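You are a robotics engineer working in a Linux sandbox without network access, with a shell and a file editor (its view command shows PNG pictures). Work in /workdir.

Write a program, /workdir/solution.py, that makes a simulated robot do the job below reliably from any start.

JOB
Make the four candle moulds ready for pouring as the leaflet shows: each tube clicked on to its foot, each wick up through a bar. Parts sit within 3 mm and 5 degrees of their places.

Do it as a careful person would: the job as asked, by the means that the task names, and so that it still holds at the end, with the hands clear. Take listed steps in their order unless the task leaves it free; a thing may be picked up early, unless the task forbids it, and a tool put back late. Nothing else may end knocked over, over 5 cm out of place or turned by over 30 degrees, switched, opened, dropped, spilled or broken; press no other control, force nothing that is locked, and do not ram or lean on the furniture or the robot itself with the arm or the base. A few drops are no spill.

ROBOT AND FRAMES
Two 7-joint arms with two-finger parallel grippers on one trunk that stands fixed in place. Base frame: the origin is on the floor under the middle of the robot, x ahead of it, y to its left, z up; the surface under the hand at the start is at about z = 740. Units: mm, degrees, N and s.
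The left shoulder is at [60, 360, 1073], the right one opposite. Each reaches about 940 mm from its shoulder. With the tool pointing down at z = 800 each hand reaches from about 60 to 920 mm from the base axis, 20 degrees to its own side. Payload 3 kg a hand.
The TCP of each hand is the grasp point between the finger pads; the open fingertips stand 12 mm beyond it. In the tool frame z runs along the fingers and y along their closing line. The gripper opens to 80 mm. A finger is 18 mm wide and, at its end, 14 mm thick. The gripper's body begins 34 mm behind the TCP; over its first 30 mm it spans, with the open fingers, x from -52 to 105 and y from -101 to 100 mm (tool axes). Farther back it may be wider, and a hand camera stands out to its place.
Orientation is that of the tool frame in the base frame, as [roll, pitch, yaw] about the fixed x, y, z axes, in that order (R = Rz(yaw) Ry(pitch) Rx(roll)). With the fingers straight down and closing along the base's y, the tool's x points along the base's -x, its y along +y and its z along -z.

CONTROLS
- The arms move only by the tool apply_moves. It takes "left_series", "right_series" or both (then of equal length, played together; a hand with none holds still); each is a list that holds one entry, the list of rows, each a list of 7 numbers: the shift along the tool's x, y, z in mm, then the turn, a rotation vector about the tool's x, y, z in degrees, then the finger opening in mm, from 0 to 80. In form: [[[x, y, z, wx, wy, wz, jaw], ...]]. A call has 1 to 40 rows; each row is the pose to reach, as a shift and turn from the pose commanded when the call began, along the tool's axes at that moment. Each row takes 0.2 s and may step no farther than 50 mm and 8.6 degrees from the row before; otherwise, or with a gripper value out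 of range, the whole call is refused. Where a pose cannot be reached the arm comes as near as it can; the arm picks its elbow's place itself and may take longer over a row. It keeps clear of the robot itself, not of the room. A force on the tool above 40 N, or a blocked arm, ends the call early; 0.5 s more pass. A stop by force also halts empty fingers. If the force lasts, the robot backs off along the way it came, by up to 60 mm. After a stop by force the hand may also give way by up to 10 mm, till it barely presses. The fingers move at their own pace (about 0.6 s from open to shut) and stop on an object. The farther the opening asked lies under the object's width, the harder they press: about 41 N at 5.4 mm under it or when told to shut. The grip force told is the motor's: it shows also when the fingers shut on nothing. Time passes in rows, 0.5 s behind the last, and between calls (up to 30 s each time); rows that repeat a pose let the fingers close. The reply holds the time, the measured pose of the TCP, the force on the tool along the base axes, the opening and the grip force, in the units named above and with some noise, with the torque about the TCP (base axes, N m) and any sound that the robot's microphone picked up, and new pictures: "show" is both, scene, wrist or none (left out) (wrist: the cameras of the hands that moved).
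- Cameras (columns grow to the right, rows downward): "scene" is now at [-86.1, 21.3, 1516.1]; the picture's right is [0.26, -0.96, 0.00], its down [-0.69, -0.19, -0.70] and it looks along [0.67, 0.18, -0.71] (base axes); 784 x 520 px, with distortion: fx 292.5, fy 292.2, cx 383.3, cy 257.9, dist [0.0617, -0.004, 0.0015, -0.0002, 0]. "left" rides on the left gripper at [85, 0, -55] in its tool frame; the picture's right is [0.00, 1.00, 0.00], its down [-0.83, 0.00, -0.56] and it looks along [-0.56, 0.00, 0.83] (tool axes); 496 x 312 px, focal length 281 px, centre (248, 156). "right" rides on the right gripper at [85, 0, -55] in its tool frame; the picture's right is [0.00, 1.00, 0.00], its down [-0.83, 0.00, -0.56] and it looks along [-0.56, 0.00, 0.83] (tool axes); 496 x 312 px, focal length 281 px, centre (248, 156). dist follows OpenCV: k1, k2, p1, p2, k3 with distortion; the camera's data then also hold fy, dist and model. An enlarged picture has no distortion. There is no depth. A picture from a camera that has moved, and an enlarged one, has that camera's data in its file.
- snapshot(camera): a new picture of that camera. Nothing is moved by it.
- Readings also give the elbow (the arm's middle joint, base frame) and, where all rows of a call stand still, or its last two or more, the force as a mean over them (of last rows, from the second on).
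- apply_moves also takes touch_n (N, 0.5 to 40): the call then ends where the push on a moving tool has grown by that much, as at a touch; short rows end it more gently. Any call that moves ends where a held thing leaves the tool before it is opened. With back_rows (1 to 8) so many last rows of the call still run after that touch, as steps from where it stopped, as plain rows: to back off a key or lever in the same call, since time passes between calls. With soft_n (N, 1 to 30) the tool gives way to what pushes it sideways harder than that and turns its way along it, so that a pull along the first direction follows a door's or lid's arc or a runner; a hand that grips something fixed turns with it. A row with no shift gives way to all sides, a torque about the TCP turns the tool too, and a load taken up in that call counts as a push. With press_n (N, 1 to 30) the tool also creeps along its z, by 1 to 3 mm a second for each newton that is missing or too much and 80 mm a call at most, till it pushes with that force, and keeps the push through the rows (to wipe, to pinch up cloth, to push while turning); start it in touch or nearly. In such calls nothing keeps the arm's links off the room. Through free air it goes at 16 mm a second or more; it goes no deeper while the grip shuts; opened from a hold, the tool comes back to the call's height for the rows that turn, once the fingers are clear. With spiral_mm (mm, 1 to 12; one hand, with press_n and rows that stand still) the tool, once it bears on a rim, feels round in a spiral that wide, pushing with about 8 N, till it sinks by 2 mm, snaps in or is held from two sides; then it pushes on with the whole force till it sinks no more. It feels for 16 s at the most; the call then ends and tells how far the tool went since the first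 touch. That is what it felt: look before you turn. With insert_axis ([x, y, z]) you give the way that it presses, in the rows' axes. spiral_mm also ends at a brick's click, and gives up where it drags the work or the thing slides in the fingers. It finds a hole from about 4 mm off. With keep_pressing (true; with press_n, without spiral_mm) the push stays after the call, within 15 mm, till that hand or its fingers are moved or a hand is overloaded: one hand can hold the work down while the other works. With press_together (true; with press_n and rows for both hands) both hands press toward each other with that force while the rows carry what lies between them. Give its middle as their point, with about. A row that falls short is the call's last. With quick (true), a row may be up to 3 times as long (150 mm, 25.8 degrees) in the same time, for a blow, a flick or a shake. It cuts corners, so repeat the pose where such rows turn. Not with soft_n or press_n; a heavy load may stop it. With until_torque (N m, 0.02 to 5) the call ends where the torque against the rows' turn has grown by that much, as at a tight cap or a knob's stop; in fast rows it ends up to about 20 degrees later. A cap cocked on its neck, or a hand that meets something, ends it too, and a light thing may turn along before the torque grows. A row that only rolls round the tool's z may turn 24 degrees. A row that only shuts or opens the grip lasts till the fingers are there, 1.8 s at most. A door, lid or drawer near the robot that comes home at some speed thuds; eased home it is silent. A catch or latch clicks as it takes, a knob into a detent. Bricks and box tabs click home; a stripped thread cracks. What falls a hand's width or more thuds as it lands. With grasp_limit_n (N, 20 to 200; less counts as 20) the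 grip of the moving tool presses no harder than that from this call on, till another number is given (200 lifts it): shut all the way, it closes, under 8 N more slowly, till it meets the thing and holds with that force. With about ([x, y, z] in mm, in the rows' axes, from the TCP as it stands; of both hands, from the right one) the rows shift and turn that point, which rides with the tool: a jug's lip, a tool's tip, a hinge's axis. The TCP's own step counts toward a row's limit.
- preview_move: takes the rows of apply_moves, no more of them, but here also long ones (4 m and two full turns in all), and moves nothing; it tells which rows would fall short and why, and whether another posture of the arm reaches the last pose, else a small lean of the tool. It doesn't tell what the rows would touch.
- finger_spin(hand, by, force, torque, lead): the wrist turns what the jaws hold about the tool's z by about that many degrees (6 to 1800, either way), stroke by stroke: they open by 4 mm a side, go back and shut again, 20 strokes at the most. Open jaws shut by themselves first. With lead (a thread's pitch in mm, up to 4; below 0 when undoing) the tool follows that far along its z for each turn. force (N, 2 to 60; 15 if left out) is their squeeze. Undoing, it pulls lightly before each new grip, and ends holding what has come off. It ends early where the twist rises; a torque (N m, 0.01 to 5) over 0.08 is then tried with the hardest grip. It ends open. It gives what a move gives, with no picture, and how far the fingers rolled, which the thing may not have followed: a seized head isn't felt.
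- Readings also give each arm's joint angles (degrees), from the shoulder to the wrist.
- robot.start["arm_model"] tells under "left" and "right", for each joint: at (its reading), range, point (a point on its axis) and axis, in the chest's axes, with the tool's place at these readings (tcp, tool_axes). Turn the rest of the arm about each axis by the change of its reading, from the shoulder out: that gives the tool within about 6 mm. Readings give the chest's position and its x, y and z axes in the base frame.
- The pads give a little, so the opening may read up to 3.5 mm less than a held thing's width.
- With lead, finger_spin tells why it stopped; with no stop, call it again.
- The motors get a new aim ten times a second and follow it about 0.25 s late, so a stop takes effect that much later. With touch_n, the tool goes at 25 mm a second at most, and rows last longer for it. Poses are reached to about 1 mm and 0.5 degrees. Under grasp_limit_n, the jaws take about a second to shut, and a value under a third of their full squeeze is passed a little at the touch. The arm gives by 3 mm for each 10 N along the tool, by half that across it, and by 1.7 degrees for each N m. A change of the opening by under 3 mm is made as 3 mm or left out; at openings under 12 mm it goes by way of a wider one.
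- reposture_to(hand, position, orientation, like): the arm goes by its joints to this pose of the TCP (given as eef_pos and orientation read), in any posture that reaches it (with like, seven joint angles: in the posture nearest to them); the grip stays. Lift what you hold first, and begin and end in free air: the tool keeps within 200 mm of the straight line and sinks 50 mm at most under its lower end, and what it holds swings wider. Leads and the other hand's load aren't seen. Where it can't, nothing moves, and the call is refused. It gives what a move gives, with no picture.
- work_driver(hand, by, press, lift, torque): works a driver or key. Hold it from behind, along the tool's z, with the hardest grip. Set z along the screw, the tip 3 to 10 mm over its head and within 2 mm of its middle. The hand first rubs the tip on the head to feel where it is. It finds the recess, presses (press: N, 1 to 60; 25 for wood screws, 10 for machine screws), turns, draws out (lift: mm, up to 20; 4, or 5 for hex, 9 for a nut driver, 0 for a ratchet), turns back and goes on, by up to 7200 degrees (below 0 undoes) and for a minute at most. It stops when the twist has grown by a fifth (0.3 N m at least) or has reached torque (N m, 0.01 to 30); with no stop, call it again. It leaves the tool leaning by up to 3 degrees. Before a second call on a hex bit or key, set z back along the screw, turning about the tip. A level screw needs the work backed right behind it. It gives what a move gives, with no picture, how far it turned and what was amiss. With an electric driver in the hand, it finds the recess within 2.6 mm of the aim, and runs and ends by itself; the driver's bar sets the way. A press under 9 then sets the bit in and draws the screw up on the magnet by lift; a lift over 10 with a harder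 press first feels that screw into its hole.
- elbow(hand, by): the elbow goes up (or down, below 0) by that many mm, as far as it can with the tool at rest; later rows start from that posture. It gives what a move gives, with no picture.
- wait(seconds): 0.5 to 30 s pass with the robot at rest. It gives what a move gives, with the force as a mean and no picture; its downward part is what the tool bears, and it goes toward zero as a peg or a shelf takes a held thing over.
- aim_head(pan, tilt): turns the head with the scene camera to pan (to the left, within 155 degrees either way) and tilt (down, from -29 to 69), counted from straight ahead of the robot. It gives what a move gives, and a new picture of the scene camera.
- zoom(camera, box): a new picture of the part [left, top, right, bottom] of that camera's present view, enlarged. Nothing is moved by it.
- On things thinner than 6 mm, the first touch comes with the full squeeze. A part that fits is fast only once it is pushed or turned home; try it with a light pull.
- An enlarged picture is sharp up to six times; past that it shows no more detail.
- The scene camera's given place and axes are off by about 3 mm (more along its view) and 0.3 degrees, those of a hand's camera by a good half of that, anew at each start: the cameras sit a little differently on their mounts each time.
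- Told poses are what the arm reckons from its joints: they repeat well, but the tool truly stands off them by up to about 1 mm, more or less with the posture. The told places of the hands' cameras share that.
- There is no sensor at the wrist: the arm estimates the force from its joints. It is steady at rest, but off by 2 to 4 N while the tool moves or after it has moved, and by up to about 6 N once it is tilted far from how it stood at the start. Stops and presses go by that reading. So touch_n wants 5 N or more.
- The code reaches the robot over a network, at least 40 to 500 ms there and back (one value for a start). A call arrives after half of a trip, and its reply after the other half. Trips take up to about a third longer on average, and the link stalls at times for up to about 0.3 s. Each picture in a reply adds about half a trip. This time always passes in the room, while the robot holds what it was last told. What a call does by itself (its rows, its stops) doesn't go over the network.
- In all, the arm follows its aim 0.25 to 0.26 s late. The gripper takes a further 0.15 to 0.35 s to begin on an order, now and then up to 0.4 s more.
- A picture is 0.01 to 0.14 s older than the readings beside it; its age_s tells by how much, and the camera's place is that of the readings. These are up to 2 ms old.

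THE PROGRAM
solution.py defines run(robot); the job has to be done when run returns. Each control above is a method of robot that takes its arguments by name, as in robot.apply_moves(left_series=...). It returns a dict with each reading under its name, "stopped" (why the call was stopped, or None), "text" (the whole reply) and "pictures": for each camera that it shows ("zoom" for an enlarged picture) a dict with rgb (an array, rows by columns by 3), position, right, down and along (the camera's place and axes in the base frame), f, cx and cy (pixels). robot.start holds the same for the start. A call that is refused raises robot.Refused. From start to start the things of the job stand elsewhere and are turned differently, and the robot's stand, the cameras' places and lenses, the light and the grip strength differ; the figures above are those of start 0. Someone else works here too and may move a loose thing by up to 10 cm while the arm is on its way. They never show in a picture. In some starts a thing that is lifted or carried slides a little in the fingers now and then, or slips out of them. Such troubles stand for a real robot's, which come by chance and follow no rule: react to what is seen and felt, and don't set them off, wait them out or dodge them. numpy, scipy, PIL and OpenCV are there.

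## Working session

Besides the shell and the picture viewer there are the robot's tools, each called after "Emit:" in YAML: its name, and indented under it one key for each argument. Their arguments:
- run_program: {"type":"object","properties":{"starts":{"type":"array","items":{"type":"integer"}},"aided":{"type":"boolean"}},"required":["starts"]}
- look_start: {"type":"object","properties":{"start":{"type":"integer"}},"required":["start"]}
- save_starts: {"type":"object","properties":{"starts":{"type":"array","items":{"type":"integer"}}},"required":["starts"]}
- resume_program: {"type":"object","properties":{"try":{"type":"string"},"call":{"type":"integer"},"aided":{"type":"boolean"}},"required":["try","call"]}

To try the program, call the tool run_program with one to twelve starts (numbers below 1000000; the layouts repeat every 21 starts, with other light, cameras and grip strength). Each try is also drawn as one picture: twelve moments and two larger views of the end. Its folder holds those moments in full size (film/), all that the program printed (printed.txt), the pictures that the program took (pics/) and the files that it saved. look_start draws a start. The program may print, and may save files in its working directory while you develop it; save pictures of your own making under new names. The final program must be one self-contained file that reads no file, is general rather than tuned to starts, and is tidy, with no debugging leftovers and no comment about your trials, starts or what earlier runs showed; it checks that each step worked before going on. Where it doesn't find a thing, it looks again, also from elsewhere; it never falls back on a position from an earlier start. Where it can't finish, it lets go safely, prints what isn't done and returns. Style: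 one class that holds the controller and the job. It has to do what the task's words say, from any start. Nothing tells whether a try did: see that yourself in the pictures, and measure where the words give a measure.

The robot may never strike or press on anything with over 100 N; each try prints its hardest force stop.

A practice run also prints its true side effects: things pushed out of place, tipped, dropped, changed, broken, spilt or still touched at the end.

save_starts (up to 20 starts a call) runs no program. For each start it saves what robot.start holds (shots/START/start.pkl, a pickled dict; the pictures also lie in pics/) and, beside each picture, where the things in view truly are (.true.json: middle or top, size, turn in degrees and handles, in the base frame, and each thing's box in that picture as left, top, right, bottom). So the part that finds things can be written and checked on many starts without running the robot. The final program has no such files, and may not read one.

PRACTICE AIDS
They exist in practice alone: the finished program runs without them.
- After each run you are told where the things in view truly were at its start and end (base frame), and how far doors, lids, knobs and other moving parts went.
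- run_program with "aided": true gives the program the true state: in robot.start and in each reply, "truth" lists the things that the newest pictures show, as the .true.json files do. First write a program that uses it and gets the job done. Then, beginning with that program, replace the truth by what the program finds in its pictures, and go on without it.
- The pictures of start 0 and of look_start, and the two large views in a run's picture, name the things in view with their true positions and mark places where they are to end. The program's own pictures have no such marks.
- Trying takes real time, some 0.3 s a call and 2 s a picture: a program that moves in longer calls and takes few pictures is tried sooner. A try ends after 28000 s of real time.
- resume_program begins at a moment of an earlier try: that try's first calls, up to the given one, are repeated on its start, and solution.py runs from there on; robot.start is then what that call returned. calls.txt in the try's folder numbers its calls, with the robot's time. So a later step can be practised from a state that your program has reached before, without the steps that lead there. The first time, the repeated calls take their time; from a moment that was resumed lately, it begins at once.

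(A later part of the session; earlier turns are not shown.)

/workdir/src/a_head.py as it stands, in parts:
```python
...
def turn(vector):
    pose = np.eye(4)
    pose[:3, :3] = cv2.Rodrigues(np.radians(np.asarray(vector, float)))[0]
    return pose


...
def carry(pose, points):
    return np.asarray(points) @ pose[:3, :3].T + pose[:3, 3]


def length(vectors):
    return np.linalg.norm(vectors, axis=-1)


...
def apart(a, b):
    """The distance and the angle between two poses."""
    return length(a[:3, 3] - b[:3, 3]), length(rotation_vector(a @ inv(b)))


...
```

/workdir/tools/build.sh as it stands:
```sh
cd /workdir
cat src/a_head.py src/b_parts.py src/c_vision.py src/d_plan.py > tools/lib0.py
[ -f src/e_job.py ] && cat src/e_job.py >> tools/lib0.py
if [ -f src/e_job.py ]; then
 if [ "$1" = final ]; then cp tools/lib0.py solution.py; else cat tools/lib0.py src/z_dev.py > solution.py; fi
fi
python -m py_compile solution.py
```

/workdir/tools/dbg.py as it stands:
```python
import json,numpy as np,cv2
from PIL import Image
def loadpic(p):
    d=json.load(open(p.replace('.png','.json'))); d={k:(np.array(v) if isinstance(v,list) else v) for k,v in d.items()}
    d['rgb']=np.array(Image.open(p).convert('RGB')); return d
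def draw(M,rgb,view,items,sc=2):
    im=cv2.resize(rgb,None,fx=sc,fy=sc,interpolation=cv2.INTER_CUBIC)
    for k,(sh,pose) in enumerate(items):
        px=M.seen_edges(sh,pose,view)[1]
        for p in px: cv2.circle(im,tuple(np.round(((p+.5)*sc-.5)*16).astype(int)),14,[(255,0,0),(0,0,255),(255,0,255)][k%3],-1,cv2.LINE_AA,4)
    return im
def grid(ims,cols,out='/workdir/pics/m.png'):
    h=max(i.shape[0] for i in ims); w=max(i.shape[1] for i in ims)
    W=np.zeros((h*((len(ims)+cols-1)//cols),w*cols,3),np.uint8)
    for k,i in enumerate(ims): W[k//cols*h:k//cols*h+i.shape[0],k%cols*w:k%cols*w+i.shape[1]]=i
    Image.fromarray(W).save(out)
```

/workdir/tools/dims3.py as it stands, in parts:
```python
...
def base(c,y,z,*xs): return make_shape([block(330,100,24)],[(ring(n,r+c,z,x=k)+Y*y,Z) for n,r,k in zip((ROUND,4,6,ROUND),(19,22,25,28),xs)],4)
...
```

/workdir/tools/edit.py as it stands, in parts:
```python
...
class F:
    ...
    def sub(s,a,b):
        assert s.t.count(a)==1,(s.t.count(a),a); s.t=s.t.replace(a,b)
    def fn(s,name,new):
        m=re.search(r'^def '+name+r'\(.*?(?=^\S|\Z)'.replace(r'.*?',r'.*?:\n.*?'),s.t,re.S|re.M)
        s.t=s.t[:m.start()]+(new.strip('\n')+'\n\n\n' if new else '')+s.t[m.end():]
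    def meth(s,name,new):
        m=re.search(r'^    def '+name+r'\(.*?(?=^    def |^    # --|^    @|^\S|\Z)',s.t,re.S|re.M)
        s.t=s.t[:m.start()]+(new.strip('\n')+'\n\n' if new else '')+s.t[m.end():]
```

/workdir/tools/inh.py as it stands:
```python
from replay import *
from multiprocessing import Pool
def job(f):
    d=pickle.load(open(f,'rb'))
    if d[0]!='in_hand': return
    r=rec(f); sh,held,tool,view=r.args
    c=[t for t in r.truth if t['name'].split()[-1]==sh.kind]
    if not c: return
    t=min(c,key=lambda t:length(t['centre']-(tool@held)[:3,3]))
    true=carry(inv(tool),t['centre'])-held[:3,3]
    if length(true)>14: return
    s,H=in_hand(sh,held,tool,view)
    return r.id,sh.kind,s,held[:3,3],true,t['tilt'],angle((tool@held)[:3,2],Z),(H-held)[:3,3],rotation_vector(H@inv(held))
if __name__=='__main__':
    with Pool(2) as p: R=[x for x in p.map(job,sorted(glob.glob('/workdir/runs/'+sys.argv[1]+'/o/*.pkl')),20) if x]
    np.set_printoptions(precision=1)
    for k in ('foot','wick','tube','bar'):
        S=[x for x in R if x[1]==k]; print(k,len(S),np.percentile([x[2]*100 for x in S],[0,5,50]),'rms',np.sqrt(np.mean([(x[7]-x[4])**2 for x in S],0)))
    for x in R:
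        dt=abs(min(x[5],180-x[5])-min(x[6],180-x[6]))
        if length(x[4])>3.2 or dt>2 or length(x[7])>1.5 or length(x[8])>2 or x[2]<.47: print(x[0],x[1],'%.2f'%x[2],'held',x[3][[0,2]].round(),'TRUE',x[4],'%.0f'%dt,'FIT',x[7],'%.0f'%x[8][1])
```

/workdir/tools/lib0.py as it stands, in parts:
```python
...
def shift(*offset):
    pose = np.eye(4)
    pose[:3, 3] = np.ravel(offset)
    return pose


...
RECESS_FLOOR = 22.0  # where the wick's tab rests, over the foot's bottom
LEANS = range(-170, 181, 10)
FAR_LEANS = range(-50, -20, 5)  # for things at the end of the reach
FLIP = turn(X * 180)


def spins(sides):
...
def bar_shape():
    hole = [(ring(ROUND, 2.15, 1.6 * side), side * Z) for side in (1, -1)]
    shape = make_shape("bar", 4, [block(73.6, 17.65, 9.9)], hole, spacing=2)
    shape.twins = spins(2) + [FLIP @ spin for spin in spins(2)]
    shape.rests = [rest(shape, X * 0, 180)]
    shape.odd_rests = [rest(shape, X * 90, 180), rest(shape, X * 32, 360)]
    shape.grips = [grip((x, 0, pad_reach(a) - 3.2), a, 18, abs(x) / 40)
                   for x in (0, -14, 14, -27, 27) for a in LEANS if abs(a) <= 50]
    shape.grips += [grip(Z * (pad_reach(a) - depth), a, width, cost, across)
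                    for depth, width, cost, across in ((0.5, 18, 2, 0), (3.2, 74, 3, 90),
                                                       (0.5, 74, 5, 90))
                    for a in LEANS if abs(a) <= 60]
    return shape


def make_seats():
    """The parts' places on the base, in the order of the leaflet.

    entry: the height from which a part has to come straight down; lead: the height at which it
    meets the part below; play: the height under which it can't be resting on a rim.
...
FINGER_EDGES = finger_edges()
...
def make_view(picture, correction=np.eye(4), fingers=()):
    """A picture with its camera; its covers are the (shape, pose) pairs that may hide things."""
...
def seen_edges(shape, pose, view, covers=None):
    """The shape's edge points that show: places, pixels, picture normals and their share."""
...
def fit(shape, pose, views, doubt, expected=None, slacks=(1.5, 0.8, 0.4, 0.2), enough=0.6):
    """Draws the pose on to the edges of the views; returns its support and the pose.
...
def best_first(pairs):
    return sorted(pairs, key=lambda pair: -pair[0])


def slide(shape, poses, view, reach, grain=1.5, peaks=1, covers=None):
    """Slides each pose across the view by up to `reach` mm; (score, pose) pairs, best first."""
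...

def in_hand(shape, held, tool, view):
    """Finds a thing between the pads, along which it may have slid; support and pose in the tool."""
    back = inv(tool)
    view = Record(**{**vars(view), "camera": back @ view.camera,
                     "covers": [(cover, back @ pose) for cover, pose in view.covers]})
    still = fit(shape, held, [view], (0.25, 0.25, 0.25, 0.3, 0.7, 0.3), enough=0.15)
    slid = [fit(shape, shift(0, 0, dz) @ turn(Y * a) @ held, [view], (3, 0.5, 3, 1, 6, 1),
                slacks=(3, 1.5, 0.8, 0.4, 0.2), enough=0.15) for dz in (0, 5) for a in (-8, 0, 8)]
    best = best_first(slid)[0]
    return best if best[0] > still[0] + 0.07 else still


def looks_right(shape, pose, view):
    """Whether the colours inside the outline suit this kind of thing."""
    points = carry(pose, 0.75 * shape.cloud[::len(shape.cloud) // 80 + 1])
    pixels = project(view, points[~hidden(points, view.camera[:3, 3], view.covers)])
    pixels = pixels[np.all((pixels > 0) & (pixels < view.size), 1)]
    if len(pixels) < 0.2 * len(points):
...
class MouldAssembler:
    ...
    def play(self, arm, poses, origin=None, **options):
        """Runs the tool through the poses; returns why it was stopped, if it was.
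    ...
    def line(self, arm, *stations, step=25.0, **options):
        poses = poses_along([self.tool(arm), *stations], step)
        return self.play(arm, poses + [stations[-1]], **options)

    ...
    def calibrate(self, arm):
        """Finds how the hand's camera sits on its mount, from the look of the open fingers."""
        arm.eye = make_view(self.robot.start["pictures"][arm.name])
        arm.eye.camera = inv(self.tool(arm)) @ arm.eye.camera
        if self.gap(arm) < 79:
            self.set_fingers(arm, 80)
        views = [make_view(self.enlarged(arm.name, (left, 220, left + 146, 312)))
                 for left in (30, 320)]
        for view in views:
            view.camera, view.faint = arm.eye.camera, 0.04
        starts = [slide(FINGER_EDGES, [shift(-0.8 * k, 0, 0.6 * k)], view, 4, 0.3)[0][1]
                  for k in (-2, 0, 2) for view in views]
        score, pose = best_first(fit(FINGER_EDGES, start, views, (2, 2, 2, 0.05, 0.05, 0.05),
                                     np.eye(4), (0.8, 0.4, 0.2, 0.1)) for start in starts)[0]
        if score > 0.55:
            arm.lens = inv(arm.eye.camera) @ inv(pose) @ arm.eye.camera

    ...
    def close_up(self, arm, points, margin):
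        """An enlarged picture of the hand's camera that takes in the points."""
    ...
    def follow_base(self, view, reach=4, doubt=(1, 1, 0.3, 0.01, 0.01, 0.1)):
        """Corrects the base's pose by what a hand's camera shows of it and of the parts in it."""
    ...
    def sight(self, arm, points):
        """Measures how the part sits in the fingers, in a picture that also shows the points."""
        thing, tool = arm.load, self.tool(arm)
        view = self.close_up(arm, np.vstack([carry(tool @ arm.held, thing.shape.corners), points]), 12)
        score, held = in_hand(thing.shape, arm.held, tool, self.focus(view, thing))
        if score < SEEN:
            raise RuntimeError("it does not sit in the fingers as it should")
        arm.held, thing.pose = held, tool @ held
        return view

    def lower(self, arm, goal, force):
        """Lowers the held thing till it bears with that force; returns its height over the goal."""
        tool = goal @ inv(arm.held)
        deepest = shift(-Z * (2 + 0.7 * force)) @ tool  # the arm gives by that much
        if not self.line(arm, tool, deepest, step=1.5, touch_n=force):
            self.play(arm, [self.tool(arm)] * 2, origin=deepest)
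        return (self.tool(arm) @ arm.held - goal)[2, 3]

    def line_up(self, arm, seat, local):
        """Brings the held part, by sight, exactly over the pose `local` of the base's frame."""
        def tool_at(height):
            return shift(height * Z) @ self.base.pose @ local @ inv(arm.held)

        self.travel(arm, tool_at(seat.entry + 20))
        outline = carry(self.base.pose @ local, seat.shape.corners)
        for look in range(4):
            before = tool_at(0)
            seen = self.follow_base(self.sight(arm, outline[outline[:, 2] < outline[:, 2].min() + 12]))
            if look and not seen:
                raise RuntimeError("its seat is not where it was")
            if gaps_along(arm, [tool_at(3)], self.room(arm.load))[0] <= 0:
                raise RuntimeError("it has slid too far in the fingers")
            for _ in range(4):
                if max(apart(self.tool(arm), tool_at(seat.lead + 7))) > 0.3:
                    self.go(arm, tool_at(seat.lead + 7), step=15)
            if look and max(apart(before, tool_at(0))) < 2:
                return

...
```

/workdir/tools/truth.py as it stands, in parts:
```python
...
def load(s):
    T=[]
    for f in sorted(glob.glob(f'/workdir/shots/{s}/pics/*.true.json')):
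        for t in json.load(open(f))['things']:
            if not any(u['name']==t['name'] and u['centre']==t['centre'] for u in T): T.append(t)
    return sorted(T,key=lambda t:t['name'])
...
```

```bash
cd /workdir && cat tools/edit.py; ls runs/017_start20/pics | head -14; cat runs/017_start20/pics/$(ls runs/017_start20/pics | grep json | sed -n 5p) | head -c 600
```

```text
import re
class F:
    def __init__(s,n): s.p='/workdir/src/'+n+'.py'; s.t=open(s.p).read()
    def __enter__(s): return s
    def __exit__(s,*a):
        if a[0] is None: open(s.p,'w').write(s.t)
    def sub(s,a,b):
        assert s.t.count(a)==1,(s.t.count(a),a); s.t=s.t.replace(a,b)
    def fn(s,name,new):
        m=re.search(r'^def '+name+r'\(.*?(?=^\S|\Z)'.replace(r'.*?',r'.*?:\n.*?'),s.t,re.S|re.M)
        s.t=s.t[:m.start()]+(new.strip('\n')+'\n\n\n' if new else '')+s.t[m.end():]
    def meth(s,name,new):
        m=re.search(r'^    def '+name+r'\(.*?(?=^    def |^    # --|^    @|^\S|\Z)',s.t,re.S|re.M)
        s.t=s.t[:m.start()]+(new.strip('\n')+'\n\n' if new else '')+s.t[m.end():]
000_left.json
000_left.png
000_right.json
000_right.png
000_scene.json
000_scene.png
001_zoom.json
001_zoom.png
002_zoom.json
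002_zoom.png
003_zoom.json
003_zoom.png
004_zoom.json
004_zoom.png
{"position": [471.9, 122.5, 1091.6], "right": [-0.0001, 1.0, 0.0], "down": [0.8272, 0.0001, 0.5619], "along": [0.5619, 0.0, -0.8272], "f": 951.5, "cx": -243.7, "cy": -217.0, "age_s": 0.041}# notes (dev only)
```

```bash
cd /workdir/tools && cat > cal.py <<'E'
from replay import *
import json
from PIL import Image
def pic(f):
    d=json.load(open(f+'.json')); d['rgb']=np.array(Image.open(f+'.png').convert('RGB')); return d
def cal(run,k):
    eye=np.eye(4); eye[:3,3]=85,0,-55; eye[:3,:3]=np.array([[0,1,0],[-0.8272,0,-0.5619],[-0.5619,0,0.8272]]).T
    views=[make_view(pic('%s/pics/%03d_zoom'%(run,i))) for i in (1+2*k,2+2*k)]
    for v,i in zip(views,(1+2*k,2+2*k)): v.camera,v.faint=eye,0.04; v.rgb=pic('%s/pics/%03d_zoom'%(run,i))['rgb']
    starts = [slide(FINGER_EDGES, [shift(-0.8 * k, 0, 0.6 * k)], view, 4, 0.3)[0][1] for k in (-2, 0, 2) for view in views]
    return best_first(fit(FINGER_EDGES, start, views, (2, 2, 2, 0.05, 0.05, 0.05), np.eye(4), (0.8, 0.4, 0.2, 0.1)) for start in starts)[0],views
if __name__=='__main__':
  for run in sorted(glob.glob('/workdir/runs/'+sys.argv[1])):
    print(run[-11:],*['%.2f %s'%(s,P[:3,3]) for (s,P),_ in (cal(run,0),cal(run,1))])
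E
python cal.py '01[45678]*'; python - <<'E'
import sys; sys.path.insert(0,'/workdir/tools')
from cal import *
ims=[]
for run,k in (('017_start20',1),('017_start20',0),('018_start7',1)):
    (s,P),views=cal('/workdir/runs/'+run,k)
    row=[]
    for v in views:
        im=v.rgb.copy()
        for p in seen_edges(FINGER_EDGES,P,v)[1]: cv2.circle(im,tuple(np.round(p*16).astype(int).tolist()),14,(255,0,0),-1,cv2.LINE_AA,4)
        row.append(im)
    ims.append(np.vstack(row))
cv2.imwrite('/tmp/m.png',np.hstack(ims)[...,::-1])
E
```

```text
014_start18 0.88 [ 0.67  0.28 -1.19] 0.93 [-1.6   1.79  1.94]
/014_start9 0.89 [ 0.37 -0.62  0.74] 0.87 [-1.27  1.24  0.94]
/015_start0 0.88 [-0.26 -0.79  0.97] 0.90 [-0.94 -0.14  0.52]
/015_start5 0.89 [ 1.27  0.08 -1.34] 0.90 [ 0.11  0.26 -0.99]
/015_start7 0.88 [ 2.12  0.54 -1.1 ] 0.89 [-1.17  0.71 -1.47]
/015_start9 0.89 [ 0.37 -0.62  0.74] 0.86 [-1.27  1.24  0.94]
/016_start0 0.88 [-0.27 -0.79  0.97] 0.91 [-0.94 -0.14  0.52]
016_start15 0.92 [-1.81 -1.02  0.32] 0.91 [ 1.31  0.11 -2.58]
016_start16 0.84 [ 2.05 -1.3  -2.12] 0.57 [-0.54  2.18  1.15]
/016_start5 0.89 [ 1.27  0.08 -1.34] 0.90 [ 0.11  0.26 -0.99]
/017_start1 0.88 [-1.03  0.24  0.97] 0.91 [-1.03  0.5   1.78]
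017_start13 0.90 [-0.63  0.09 -0.56] 0.92 [ 0.23 -1.97  2.35]
017_start20 0.94 [-0.77  0.17  3.31] 0.51 [0.73 0.78 0.79]
/017_start3 0.88 [ 0.03 -0.49 -1.49] 0.91 [-0.41 -0.55  1.09]
018_start13 0.89 [-0.63  0.09 -0.56] 0.91 [ 0.23 -1.97  2.35]
/018_start5 0.89 [ 1.27  0.08 -1.34] 0.90 [ 0.11  0.26 -0.99]
/018_start7 0.88 [ 2.12  0.54 -1.1 ] 0.88 [-1.17  0.71 -1.47]
/018_start9 0.89 [ 0.37 -0.62  0.74] 0.86 [-1.27  1.24  0.94]
```

View /tmp/m.png

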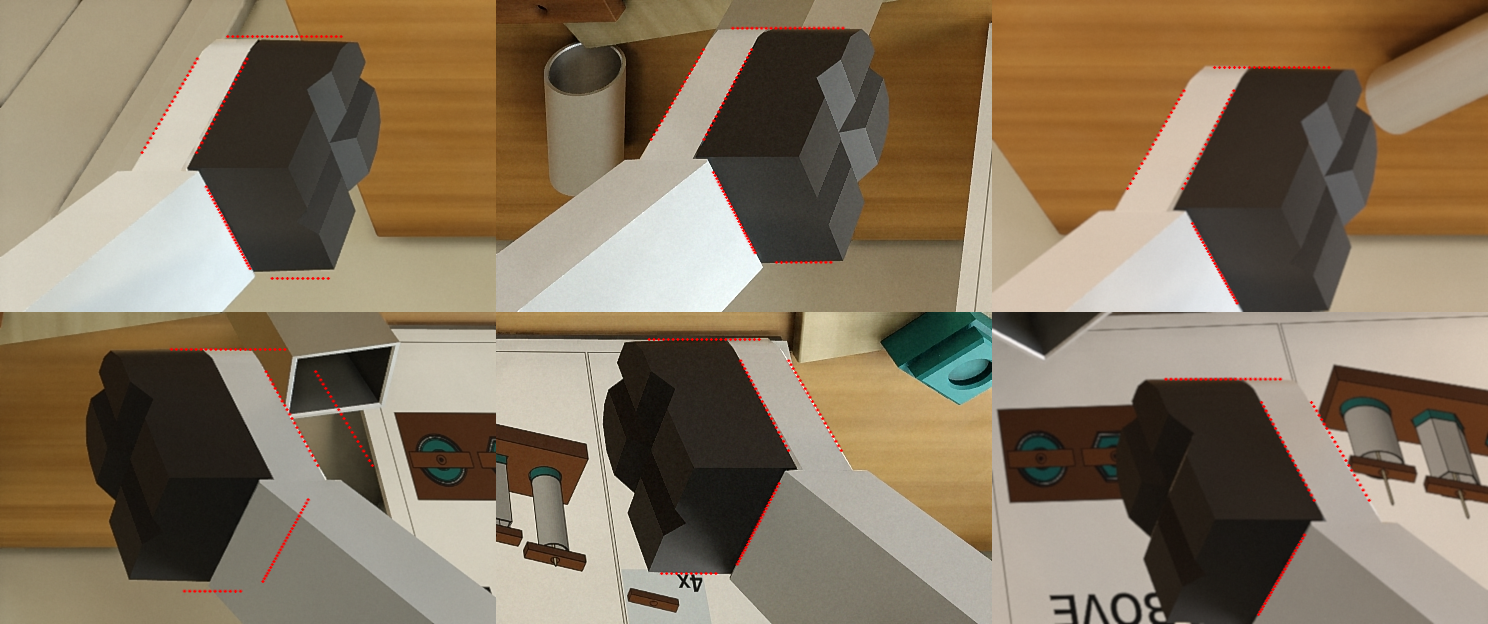

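```bash
cd /workdir/tools && python - <<'E'
from edit import F
with F('e_job') as f:
    f.sub('''        starts = [slide(FINGER_EDGES, [shift(-0.8 * k, 0, 0.6 * k)], view, 4, 0.3)[0][1]
                  for k in (-2, 0, 2) for view in views]''','''        starts = [start for k, view in product(range(-8, 9), views) for _, start in
                  slide(FINGER_EDGES, [shift(-0.8 * k, 0, 0.6 * k)], view, 6, 0.3)]''')
    f.sub("if score > 0.55:\n            arm.lens","if score > 0.65:\n            arm.lens")
    f.meth('lower','''
    def lower(self, arm, goal, force):
        """Lowers the held thing till it bears with that force; returns how far from the goal."""
        tool = goal @ inv(arm.held)
        deepest = shift(-Z * (3 + 0.7 * force)) @ tool  # the arm gives by that much
        if self.line(arm, tool, deepest, step=1.5, touch_n=force):
            return (self.tool(arm) @ arm.held - goal)[2, 3]
        self.play(arm, [self.tool(arm)] * 2, origin=deepest)
        return np.inf
''')
    f.sub('''        outline = carry(self.base.pose @ local, seat.shape.corners)
        for look in range(4):
            before = tool_at(0)
            seen = self.follow_base(self.sight(arm, outline[outline[:, 2] < outline[:, 2].min() + 12]))
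''','''        outline, seen = carry(self.base.pose @ local, seat.shape.corners), False
        outline = outline[outline[:, 2] < outline[:, 2].min() + 12]
        for look in range(4):
            before = tool_at(0)
            seen |= self.follow_base(self.sight(arm, outline))
''')
with F('c_vision') as f:
    f.sub('''    slid = [fit(shape, shift(0, 0, dz) @ turn(Y * a) @ held, [view], (3, 0.5, 3, 1, 6, 1),
                slacks=(3, 1.5, 0.8, 0.4, 0.2), enough=0.15) for dz in (0, 5) for a in (-8, 0, 8)]
    best = best_first(slid)[0]
    return best if best[0] > still[0] + 0.07 else still''','''    sink = -tool[2, :3] * (1, 0, 1)
    ways = (0, 5, 10, 15, 20) if shape.kind in ("wick", "tube") else (0, 5)
    slid = [fit(shape, shift(way * sink) @ turn(Y * a) @ held, [view], (3, 0.5, 3, 1, 6, 1),
                slacks=(3, 1.5, 0.8, 0.4, 0.2), enough=0.15) for way in ways for a in (-8, 0, 8)]
    return max([still] + slid, key=lambda found: found[0] - (found is not still) * (
        0.06 + sum(apart(found[1], held)) / 300))''')
with F('b_parts') as f:
    f.sub('''                    for a in LEANS if abs(a) <= 60]
    return shape


def make_seats''','''                    for a in LEANS if abs(a) <= 60]
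    for hold in shape.grips:  # seen end on, a bar doesn't show how it sits in the fingers
        eye = carry(hold.tool, HAND_CAMERA)
        hold.cost += max(abs(np.degrees(np.arctan2(eye[0], length(eye[1:])))) - 30, 0) ** 2 / 250
    return shape


def make_seats''')
    f.sub("FLIP = turn(X * 180)\n","FLIP = turn(X * 180)\nHAND_CAMERA = np.array([85.0, 0, -55])  # in the tool's axes\n")
E
grep -n -A8 '^def apart' ../src/a_head.py; grep -n 'SHOULDERS\|TABLE_FRONT' ../src/*.py; cd .. && bash tools/build.sh && cd tools && sed -i 's/starts = \[slide.*/starts = [start for k, view in product(range(-8, 9), views) for _, start in slide(FINGER_EDGES, [shift(-0.8 * k, 0, 0.6 * k)], view, 6, 0.3)]/' cal.py && time python cal.py '01[45678]*' | awk '!s[$2$3$4]++' ; python inh.py '01[45678]*' > /tmp/inh.txt; head -4 /tmp/inh.txt; grep -E 'wick|018s7#1[458]|016s5#1[12]' /tmp/inh.txt
```

```text
64:def apart(a, b):
65-    """The distance and the angle between two poses."""
66-    return length(a[:3, 3] - b[:3, 3]), length(rotation_vector(a @ inv(b)))
67-
68-
69-# ---------------------------------------------------------------------------- shapes
70-
71-def ring(sides, radius, z, stretch=0.0, x=0.0):
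72-    """Corners of a regular outline whose flats lie `radius` from its middle."""
../src/c_vision.py:4:SHOULDERS = {"left": np.array([60.0, 360, 1073]), "right": np.array([60.0, -360, 1073])}
../src/c_vision.py:5:TABLE_FRONT = 280
../src/c_vision.py:406:    return point[0] > TABLE_FRONT and min(
../src/c_vision.py:407:        length(point[:2] - shoulder[:2]) for shoulder in SHOULDERS.values()) < 920 + margin
014_start18 0.88 [ 0.67  0.28 -1.19] 0.93 [-1.6   1.79  1.94]
/014_start9 0.89 [ 0.36 -0.62  0.74] 0.87 [-1.27  1.24  0.94]
/015_start0 0.88 [-0.27 -0.79  0.97] 0.90 [-0.94 -0.14  0.52]
/015_start5 0.89 [ 1.27  0.08 -1.34] 0.90 [ 0.11  0.26 -0.99]
/015_start7 0.88 [ 2.12  0.54 -1.1 ] 0.89 [-1.17  0.71 -1.47]
/015_start9 0.89 [ 0.37 -0.62  0.74] 0.86 [-1.27  1.24  0.94]
016_start15 0.92 [-1.81 -1.02  0.32] 0.91 [ 1.31  0.11 -2.58]
016_start16 0.84 [ 2.05 -1.3  -2.12] 0.93 [-4.14 -0.06  3.44]
/017_start1 0.88 [-1.02  0.24  0.97] 0.91 [-1.04  0.5   1.78]
017_start13 0.90 [-0.63  0.09 -0.56] 0.92 [ 0.23 -1.97  2.35]
017_start20 0.94 [-0.77  0.17  3.31] 0.92 [-2.81 -1.75  3.6 ]
/017_start3 0.88 [ 0.03 -0.48 -1.49] 0.91 [-0.41 -0.55  1.09]
foot 177 [68.1 70.4 77.2] rms [0.6 0.5 0.5]
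wick 147 [64.2 69.4 76.2] rms [ 2.3  0.5 11. ]
tube 169 [ 2.3 68.2 83.9] rms [1.1 0.6 0.9]
bar 152 [35.4 45.9 65.5] rms [1.5 0.6 3.5]
wick 147 [64.2 69.4 76.2] rms [ 2.3  0.5 11. ]
014s18#037  wick 0.91 held [-0. 34.] TRUE [-0.5  0.   0.6] 0 FIT [-2.4  0.1 14.9] -4
014s18#044  wick 0.90 held [ 0. 34.] TRUE [0.1 0.1 0.3] 1 FIT [-1.  -0.2 15. ] -4
014s18#051  wick 0.92 held [ 0. 34.] TRUE [ 0.4  0.  -0.3] 1 FIT [-1.8 -0.3 15. ] -6
014s18#060  wick 0.94 held [ 1. 35.] TRUE [-0.2  0.2 -1. ] 1 FIT [-1.8 -0.1 15.1] -6
014s9#044  wick 0.92 held [-0. 35.] TRUE [ 0.6  0.2 -0.7] 1 FIT [-2.1  0.2 14.8] -4
014s9#051  wick 0.90 held [-1. 36.] TRUE [ 1.1  0.  -0.7] 0 FIT [-2.1  0.7 14.9] -4
014s9#056  wick 0.76 held [ 0. 36.] TRUE [ 1.5  0.1 -2.9] 0 FIT [-0.   0.3 -0. ] -0
014s9#058  wick 0.95 held [ 1. 34.] TRUE [ 0.3 -0.8 -0.8] 0 FIT [-2.7 -0.3 15. ] -5
015s0#043  wick 0.92 held [11. 33.] TRUE [ 0.2  0.2 -1.1] 0 FIT [ 2.6 -0.3 19.9] -6
015s0#053  wick 0.97 held [ 6. 34.] TRUE [ 0.3  0.3 -1.9] 1 FIT [-1.8  0.  15.3] -6
015s0#062  wick 0.89 held [-0. 35.] TRUE [0.  0.3 0.3] 1 FIT [-0.7  0.3 15. ] 0
015s5#048  wick 0.93 held [ 6. 35.] TRUE [ 1.3 -0.9 -0.6] 1 FIT [-1.4 -0.  20.1] -6
015s5#057  wick 0.95 held [ 0. 35.] TRUE [ 0.4 -0.5  0.7] 1 FIT [-4.2  0.1 14.8] -5
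015s5#066  wick 0.94 held [ 0. 35.] TRUE [ 1.5 -0.4 -2.2] 0 FIT [-4.2  0.1 19.8] -4
015s5#075  wick 0.90 held [-0. 36.] TRUE [ 1.  -0.4  1.7] 0 FIT [-3.8  0.1 14.8] -5
015s7#065  wick 0.89 held [-0. 35.] TRUE [-0.5 -0.7  0.4] 0 FIT [-2.9 -0.1 14.8] -3
015s7#074  wick 0.92 held [ 0. 34.] TRUE [ 0.8 -0.3 12.3] 1 FIT [-0.3  0.1 15. ] -2
015s7#076  wick 0.90 held [ 2. 39.] TRUE [-0.6 -0.2  6.8] 1 FIT [-3.2 -0.1 20.1] -3
015s7#078  wick 0.90 held [ 1. 46.] TRUE [-0.3 -1.2  0.1] 1 FIT [-3.7 -0.9 15.2] -3
015s7#085  wick 0.69 held [-1. 35.] TRUE [ 0.4 -0.8  3.4] 0 FIT [0.3 0.  0.2] 2
015s7#087  wick 0.87 held [ 0. 36.] TRUE [-0.2 -0.   3. ] 1 FIT [-3.4  0.1 14.7] -6
015s7#091  wick 0.95 held [-0. 37.] TRUE [ 0.1 -0.2  1.4] 1 FIT [-3.  -0.  14.7] -6
015s9#043  wick 0.79 held [ 0. 35.] TRUE [-0.5 -0.3  5.6] 0 FIT [-0.   0.1  5.6] 1
015s9#045  wick 0.93 held [ 0. 41.] TRUE [ 0.3 -0.4  0. ] 1 FIT [-4.4 -0.2 14.7] -4
015s9#054  wick 0.91 held [-1. 35.] TRUE [ 0.6 -0.3 -1.2] 0 FIT [-2.2 -0.1 19.9] -5
015s9#063  wick 0.93 held [ 0. 35.] TRUE [-0.1 -0.1 -0.4] 0 FIT [-3.4 -0.1 19.8] -5
015s9#070  wick 0.77 held [ 0. 36.] TRUE [ 0.4  0.1 -3.4] 0 FIT [-0.1 -0.1 -0.1] -1
015s9#072  wick 0.96 held [ 0. 35.] TRUE [ 0.2 -0.3 -2.8] 0 FIT [-2.9  0.1 14.8] -7
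016s0#048  wick 0.94 held [11. 33.] TRUE [-0.9  0.4  1.8] 0 FIT [ 2.7 -0.3 19.8] -7
016s0#054  wick 0.70 held [ 6. 34.] TRUE [ 1.5  0.2 -3.3] 0 FIT [-0.1 -0.4 -0. ] -0
016s0#056  wick 0.92 held [ 6. 34.] TRUE [ 1.5  0.8 -3.2] 0 FIT [ 0.2  0.3 20.1] -6
016s0#064  wick 0.96 held [ 0. 35.] TRUE [ 0.8  0.1 -1.9] 0 FIT [-3.6 -0.2 19.8] -6
016s0#072  wick 0.97 held [-0. 35.] TRUE [-0.1  0.5 -0.5] 0 FIT [-3.5  0.2 15. ] -6
016s15#043  wick 0.94 held [ 0. 35.] TRUE [ 1.2  0.2 -1.9] 0 FIT [-2.5 -0.3 19.9] -6
016s15#051  wick 0.95 held [ 0. 35.] TRUE [-0.2  0.3  0.1] 0 FIT [-2.9 -0.1 14.9] -6
016s15#068  wick 0.91 held [ 0. 34.] TRUE [ 0.7  0.4 -0.4] 0 FIT [-2.5  0.  14.8] -7
016s16#056  wick 0.88 held [ 0. 35.] TRUE [-0.   0.6 -0.2] 1 FIT [-2.3  0.3 20. ] -4
016s5#048  wick 0.85 held [ 6. 34.] TRUE [ 1.6 -0.5 -1.3] 0 FIT [-1.8  0.2 15.2] -6
016s5#056  wick 0.95 held [-1. 35.] TRUE [ 0.3 -0.8 -0.1] 0 FIT [-3.9  0.1 14.7] -5
016s5#065  wick 0.95 held [-0. 35.] TRUE [ 1.  -0.7 -0.4] 1 FIT [-4.3  0.2 14.7] -5
016s5#071  wick 0.76 held [ 0. 35.] TRUE [ 2.3 -0.8 -2.3] 0 FIT [ 0.  -0.1 -0. ] 0
016s5#118  bar 0.83 held [-8.  9.] TRUE [-1.6 -0.   3.8] 19 FIT [-1.  -0.3  3.2] 17
016s5#121  bar 0.62 held [-25.  14.] TRUE [-2.  -0.9  0.9] 0 FIT [ 4.7 -0.  13.5] 22
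016s5#123  bar 0.53 held [-26.  15.] TRUE [-1.  -1.2  0.2] 0 FIT [ 0.7  0.2 -3. ] -3
017s1#057  wick 0.92 held [ 0. 35.] TRUE [-0.3 -0.1  0. ] 0 FIT [-3.4 -0.3 19.8] -5
017s1#066  wick 0.91 held [ 0. 35.] TRUE [0.6 0.6 0.5] 0 FIT [-3.4  0.1 19.8] -4
017s13#053  wick 0.88 held [-0. 35.] TRUE [-0.1  0.1  1.6] 0 FIT [-2.8  0.1 19.8] -5
017s13#062  wick 0.92 held [ 0. 36.] TRUE [-0.4  0.2  0.1] 0 FIT [-3.1  0.6 14.9] -5
017s13#071  wick 0.93 held [ 0. 35.] TRUE [-0.3 -0.1  1. ] 1 FIT [-4.3  0.1 14.8] -5
017s13#080  wick 0.84 held [-0. 35.] TRUE [-1.  -0.2  1.1] 1 FIT [-1.5  0.1 15. ] 1
017s20#048  wick 0.94 held [-0. 35.] TRUE [-0.  -0.  -0.4] 0 FIT [-3.7 -0.1 19.8] -6
017s20#057  wick 0.96 held [ 0. 35.] TRUE [-0.3  0.3 -0.6] 0 FIT [-3.9  0.1 14.8] -5
017s20#066  wick 0.95 held [ 0. 35.] TRUE [-0.3 -0.2 -1.2] 0 FIT [-5.1  0.1 19.7] -5
017s20#075  wick 0.98 held [ 0. 35.] TRUE [ 0.   0.4 -0.7] 0 FIT [-4.1 -0.1 19.8] -6
017s3#052  wick 0.89 held [-0. 35.] TRUE [0.4 0.3 0.4] 0 FIT [-1.8  0.1 15. ] -4
017s3#061  wick 0.93 held [ 1. 35.] TRUE [-0.2  0.3  0.2] 1 FIT [-3.8  0.4 14.9] -4
017s3#070  wick 0.91 held [-0. 35.] TRUE [-0.1  1.   0.1] 0 FIT [-3.9  0.4 14.8] -4
017s3#079  wick 0.87 held [ 0. 36.] TRUE [-0.4  0.8  0.3] 0 FIT [-3.8  0.3 14.6] -6
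018s13#049  wick 0.89 held [ 0. 35.] TRUE [-0.6 -0.3  0. ] 1 FIT [-3.   0.  19.9] -5
018s13#058  wick 0.91 held [ 0. 35.] TRUE [ 0.1 -0.1  0.8] 0 FIT [-3.3 -0.4 14.8] -5
018s13#067  wick 0.92 held [ 0. 35.] TRUE [-0.5  0.1  0.5] 0 FIT [-4.6  0.2 14.7] -4
018s5#055  wick 0.78 held [ 9. 40.] TRUE [ 4.7 -0.  11.9] 5 FIT [ 1.6  0.1 15. ] -4
018s5#063  wick 0.87 held [ 6. 34.] TRUE [ 0.9 -0.8  0.1] 0 FIT [-1.7 -0.2 15.2] -5
018s5#072  wick 0.95 held [ 0. 35.] TRUE [ 0.2 -0.1  0.9] 0 FIT [-4.7 -0.1 19.7] -5
018s5#081  wick 0.95 held [ 0. 35.] TRUE [ 0.7 -0.7  0.1] 1 FIT [-4.4  0.1 14.8] -5
018s5#090  wick 0.94 held [-0. 35.] TRUE [ 0.4 -0.7  0.6] 0 FIT [-3.8 -0.1 14.7] -5
018s7#069  wick 0.90 held [-0. 35.] TRUE [ 0.6 -0.3 -0.9] 0 FIT [-2.5 -0.2 19.8] -5
018s7#078  wick 0.88 held [ 1. 36.] TRUE [ 0.8  0.3 -0.2] 0 FIT [-2.2  0.2 15. ] -3
018s7#087  wick 0.95 held [-0. 35.] TRUE [ 0.5 -0.2 -0.4] 0 FIT [-2.5  0.2 14.9] -5
018s7#149  bar 0.63 held [-25.  14.] TRUE [ 1.7 -0.2 -1.4] 0 FIT [ 4.9  0.1 12.8] 21
018s7#183  bar 0.70 held [-22.  19.] TRUE [ 0.6  0.7 -1.3] 0 FIT [1.8 0.1 5.3] 11
018s7#185  bar 0.75 held [-22.  26.] TRUE [ 1.  -0.1 -7.7] 10 FIT [ 0. -0.  0.] -0
018s9#049  wick 0.87 held [ 0. 36.] TRUE [-0.6 -0.6 -1.5] 0 FIT [-2.8 -0.3 14.9] -4
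018s9#058  wick 0.91 held [ 0. 35.] TRUE [ 0.4 -0.  -0.9] 0 FIT [-2.5  0.4 20. ] -5
018s9#067  wick 0.95 held [-0. 34.] TRUE [-0.3 -0.4 -0.6] 0 FIT [-3.2  0.1 19.8] -5
real	0m16.330s
user	0m16.003s
sys	0m0.180s
```

```bash
cd /workdir/tools && python - <<'E'
from edit import F
with F('c_vision') as f:
    f.fn('in_hand','''
def in_hand(shape, held, tool, view):
    """Finds a thing between the pads, where it may have slid; its support and pose in the tool."""
    def merit(score, pose):
        shown, before = (len(seen_edges(shape, at, view)[0]) + 1 for at in (pose, held))
        return score * min(1, shown / before) ** 0.7 - sum(apart(pose, held)) / 300

    back, sink = inv(tool), tool[2, :3] * (-1, 0, -1)
    view = Record(**{**vars(view), "camera": back @ view.camera,
                     "covers": [(cover, back @ pose) for cover, pose in view.covers]})
    still = fit(shape, held, [view], (0.25, 0.25, 0.25, 0.3, 0.7, 0.3), enough=0.15)
    ways = range(0, SLIDES[shape.kind] + 1, 5)
    slid = max((fit(shape, shift(way * sink) @ turn(Y * a) @ held, [view], (3, 0.5, 3, 1, 6, 1),
                    slacks=(3, 1.5, 0.8, 0.4, 0.2), enough=0.15)
                for way in ways for a in (-8, 0, 8)), key=lambda found: merit(*found))
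    return slid if merit(*slid) > still[0] + 0.05 else still
''')
with F('b_parts') as f:
    f.sub("LEANS = range(-170","SLIDES = {\"foot\": 5, \"wick\": 20, \"tube\": 15, \"bar\": 5}  # how far a part may sink in the fingers\nLEANS = range(-170")
with F('e_job') as f:
    f.sub('''        view = self.close_up(arm, np.vstack([carry(tool @ arm.held, thing.shape.corners), points]), 12)
''','''        corners = carry(tool @ arm.held, thing.shape.corners)
        sunk = corners - Z * SLIDES[thing.shape.kind]
        view = self.close_up(arm, np.vstack([corners, sunk, points]), 12)
''')
E
cd .. && bash tools/build.sh && cd tools && sed -i 's/if length(x\[4\])>3.2 or dt>2 or length(x\[7\])>1.5 or length(x\[8\])>2 or x\[2\]<.47:/if (length(x[4]-x[7])>3.6 or abs(dt-abs(x[8][1]))>3 or x[2]<.42) and not (x[1]=="bar" and x[3][0]<-20) and "s20" not in x[0] and "s16" not in x[0]:/; s/length(true)>14/length(true)>24/' inh.py && python inh.py '01[45678]*' | cut -c1-120 | head -50
```

```text
foot 177 [68.1 70.6 77.1] rms [0.6 0.5 0.5]
wick 148 [59.1 69.2 74.2] rms [0.8 0.5 1.3]
tube 171 [ 2.3 67.7 83.7] rms [1.8 0.7 1.5]
bar 155 [30.2 44.8 65.7] rms [1.5 0.6 4.2]
014s18#131  bar 0.76 held [ 5. 12.] TRUE [-0.7 -0.2 -2. ] 1 FIT [ 1.8 -0.2  0.4] 5
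015s7#074  wick 0.59 held [ 0. 34.] TRUE [ 0.8 -0.3 12.3] 1 FIT [2.3 0.1 5.2] 0
015s7#118  tube 0.02 held [22. 22.] TRUE [9.6 0.1 8.6] 1 FIT [ 0. -0. -0.] 0
016s0#054  wick 0.70 held [ 6. 34.] TRUE [ 1.5  0.2 -3.3] 0 FIT [-0.1 -0.4 -0. ] -0
016s15#090  tube 0.04 held [18. 18.] TRUE [12.6  2.1 10.2] 1 FIT [-0. -0.  0.] -0
018s13#111  bar 0.84 held [-5. 13.] TRUE [-0.4 -0.8 -0. ] 0 FIT [ 0.8 -0.5 -0.6] 3
018s5#055  wick 0.78 held [ 9. 40.] TRUE [ 4.7 -0.  11.9] 5 FIT [ 1.6  0.1 15. ] -4
018s7#133  tube 0.02 held [19. 26.] TRUE [12.   1.3 11.2] 0 FIT [ 0.  -0.1  0. ] 0
018s7#151  bar 0.62 held [-19.  26.] TRUE [ -3.4  -0.2 -13.6] 21 FIT [-0.1 -0.  -0.2] 0
```

```bash
cd /workdir && cat tools/mk; timeout 570 tools/mk 0 1 2 3 4 5 6 7 8 10 11 12 14 17 18 19 20 2>&1 | cut -c1-200
```

```text
#!/bin/bash
echo $@ | tr ' ' '\n' | xargs -P2 -n1 python /workdir/tools/mock.py 2>&1 | sort -n
0 Fsq:L46/46w80,DRAG[-60. -16.],l21/30 Twi:r40/40(3) The:r38/38(4)w56 Tsq:r40/40(5) Tsl:R30/30(5),l0/0 Bsq:R12/10(9)w74,l10/10 Bsl:R20/20(4),l10/10 57s
1 The:r38/38(4)w56 Tsq:l30/30(5) Tsl:R33/60(10),l0/0 Bsl:R25/20(6),l10/10 53s
2 The:r38/38(4)w56 Tsq:l30/30(5) Tsl:R20/20(4),l0/0 Bsq:R20/20(4),l10/10 Bsl:R20/20(4),l10/10 55s
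3 Fwi:L35/35(11),l0/0 The:r38/38(6)w56 Tsq:r40/40(3) Bsl:R30/30(5),l10/10 56s
4 The:r38/38(6)w56 Tsq:l30/30(5) Bwi:l20/20(5) 49s
5 Wwi:b>L20/20(11)w74,l10/10 The:r38/38(4)w56 Tsq:R20/20(6),l20/20(3) Bwi:R18/10(11)w74,r30/30 Bsq:R20/20(4),l10/10 Bsl:R18/10(4),l10/10 66s
6 The:l38/38(8)w56 Tsq:l30/30(3) Bwi:r30/30(6) Bhe:R40/40(6),l20/20 Bsl:R0/0(6),l10/10 53s
7 Fwi:L27/40(7),l10/10 Fsq:L26/26w80,DRAG[-60. -16.],l10/10 The:r38/38(6)w56 Tsq:r40/40(6) Tsl:R45/45(16),l40/50 Bsl:R20/20(4),l10/10 68s
8 The:r38/38(4)w56 Tsq:l30/30(5) Tsl:R40/50(6),l0/0 Bhe:R20/20(4),l20/20 49s
10 Twi:R0/0(5),l40/40 The:r38/38(5)w56 Tsq:r20/20(4) Bsq:R1/40(7)w74,l10/10 Bsl:R20/20(6),l10/10 64s
11 Twi:r40/40(3) The:r38/38(7)w56 Tsq:r20/20(3) Tsl:r40/50(3) Bsl:R20/20(5),l10/10 47s
12 The:r38/38(4)w56 Tsq:r30/30(4) Tsl:R10/10(4),l0/0 Bhe:L0/0(7)w74,l20/20 Bsq:R20/20(4),l10/10 Bsl:R20/20(4),l10/10 69s
14 The:r38/38(6)w56 Tsq:l20/20(3) Tsl:R10/10(4),l0/0 Bsl:R20/20(4),l10/10 55s
17 The:l38/38(8)w56 Tsq:l20/20(3) Tsl:l20/70(5) 38s
18 The:l38/38(4)w56 Tsq:l30/30(3) Bsq:r30/30(4) 36s
19 The:r38/38(5)w56 Tsq:l30/30(3) Tsl:R0/0(3),l0/0 Bwi:R0/0(6)w74,l10/10 Bsq:R25/20(7),l10/10 Bsl:R24/20(4),l10/10 66s
20 Twi:l50/50(5) The:l38/38(5)w56 Tsq:r20/20(3) Tsl:r30/60(4) 37s
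```

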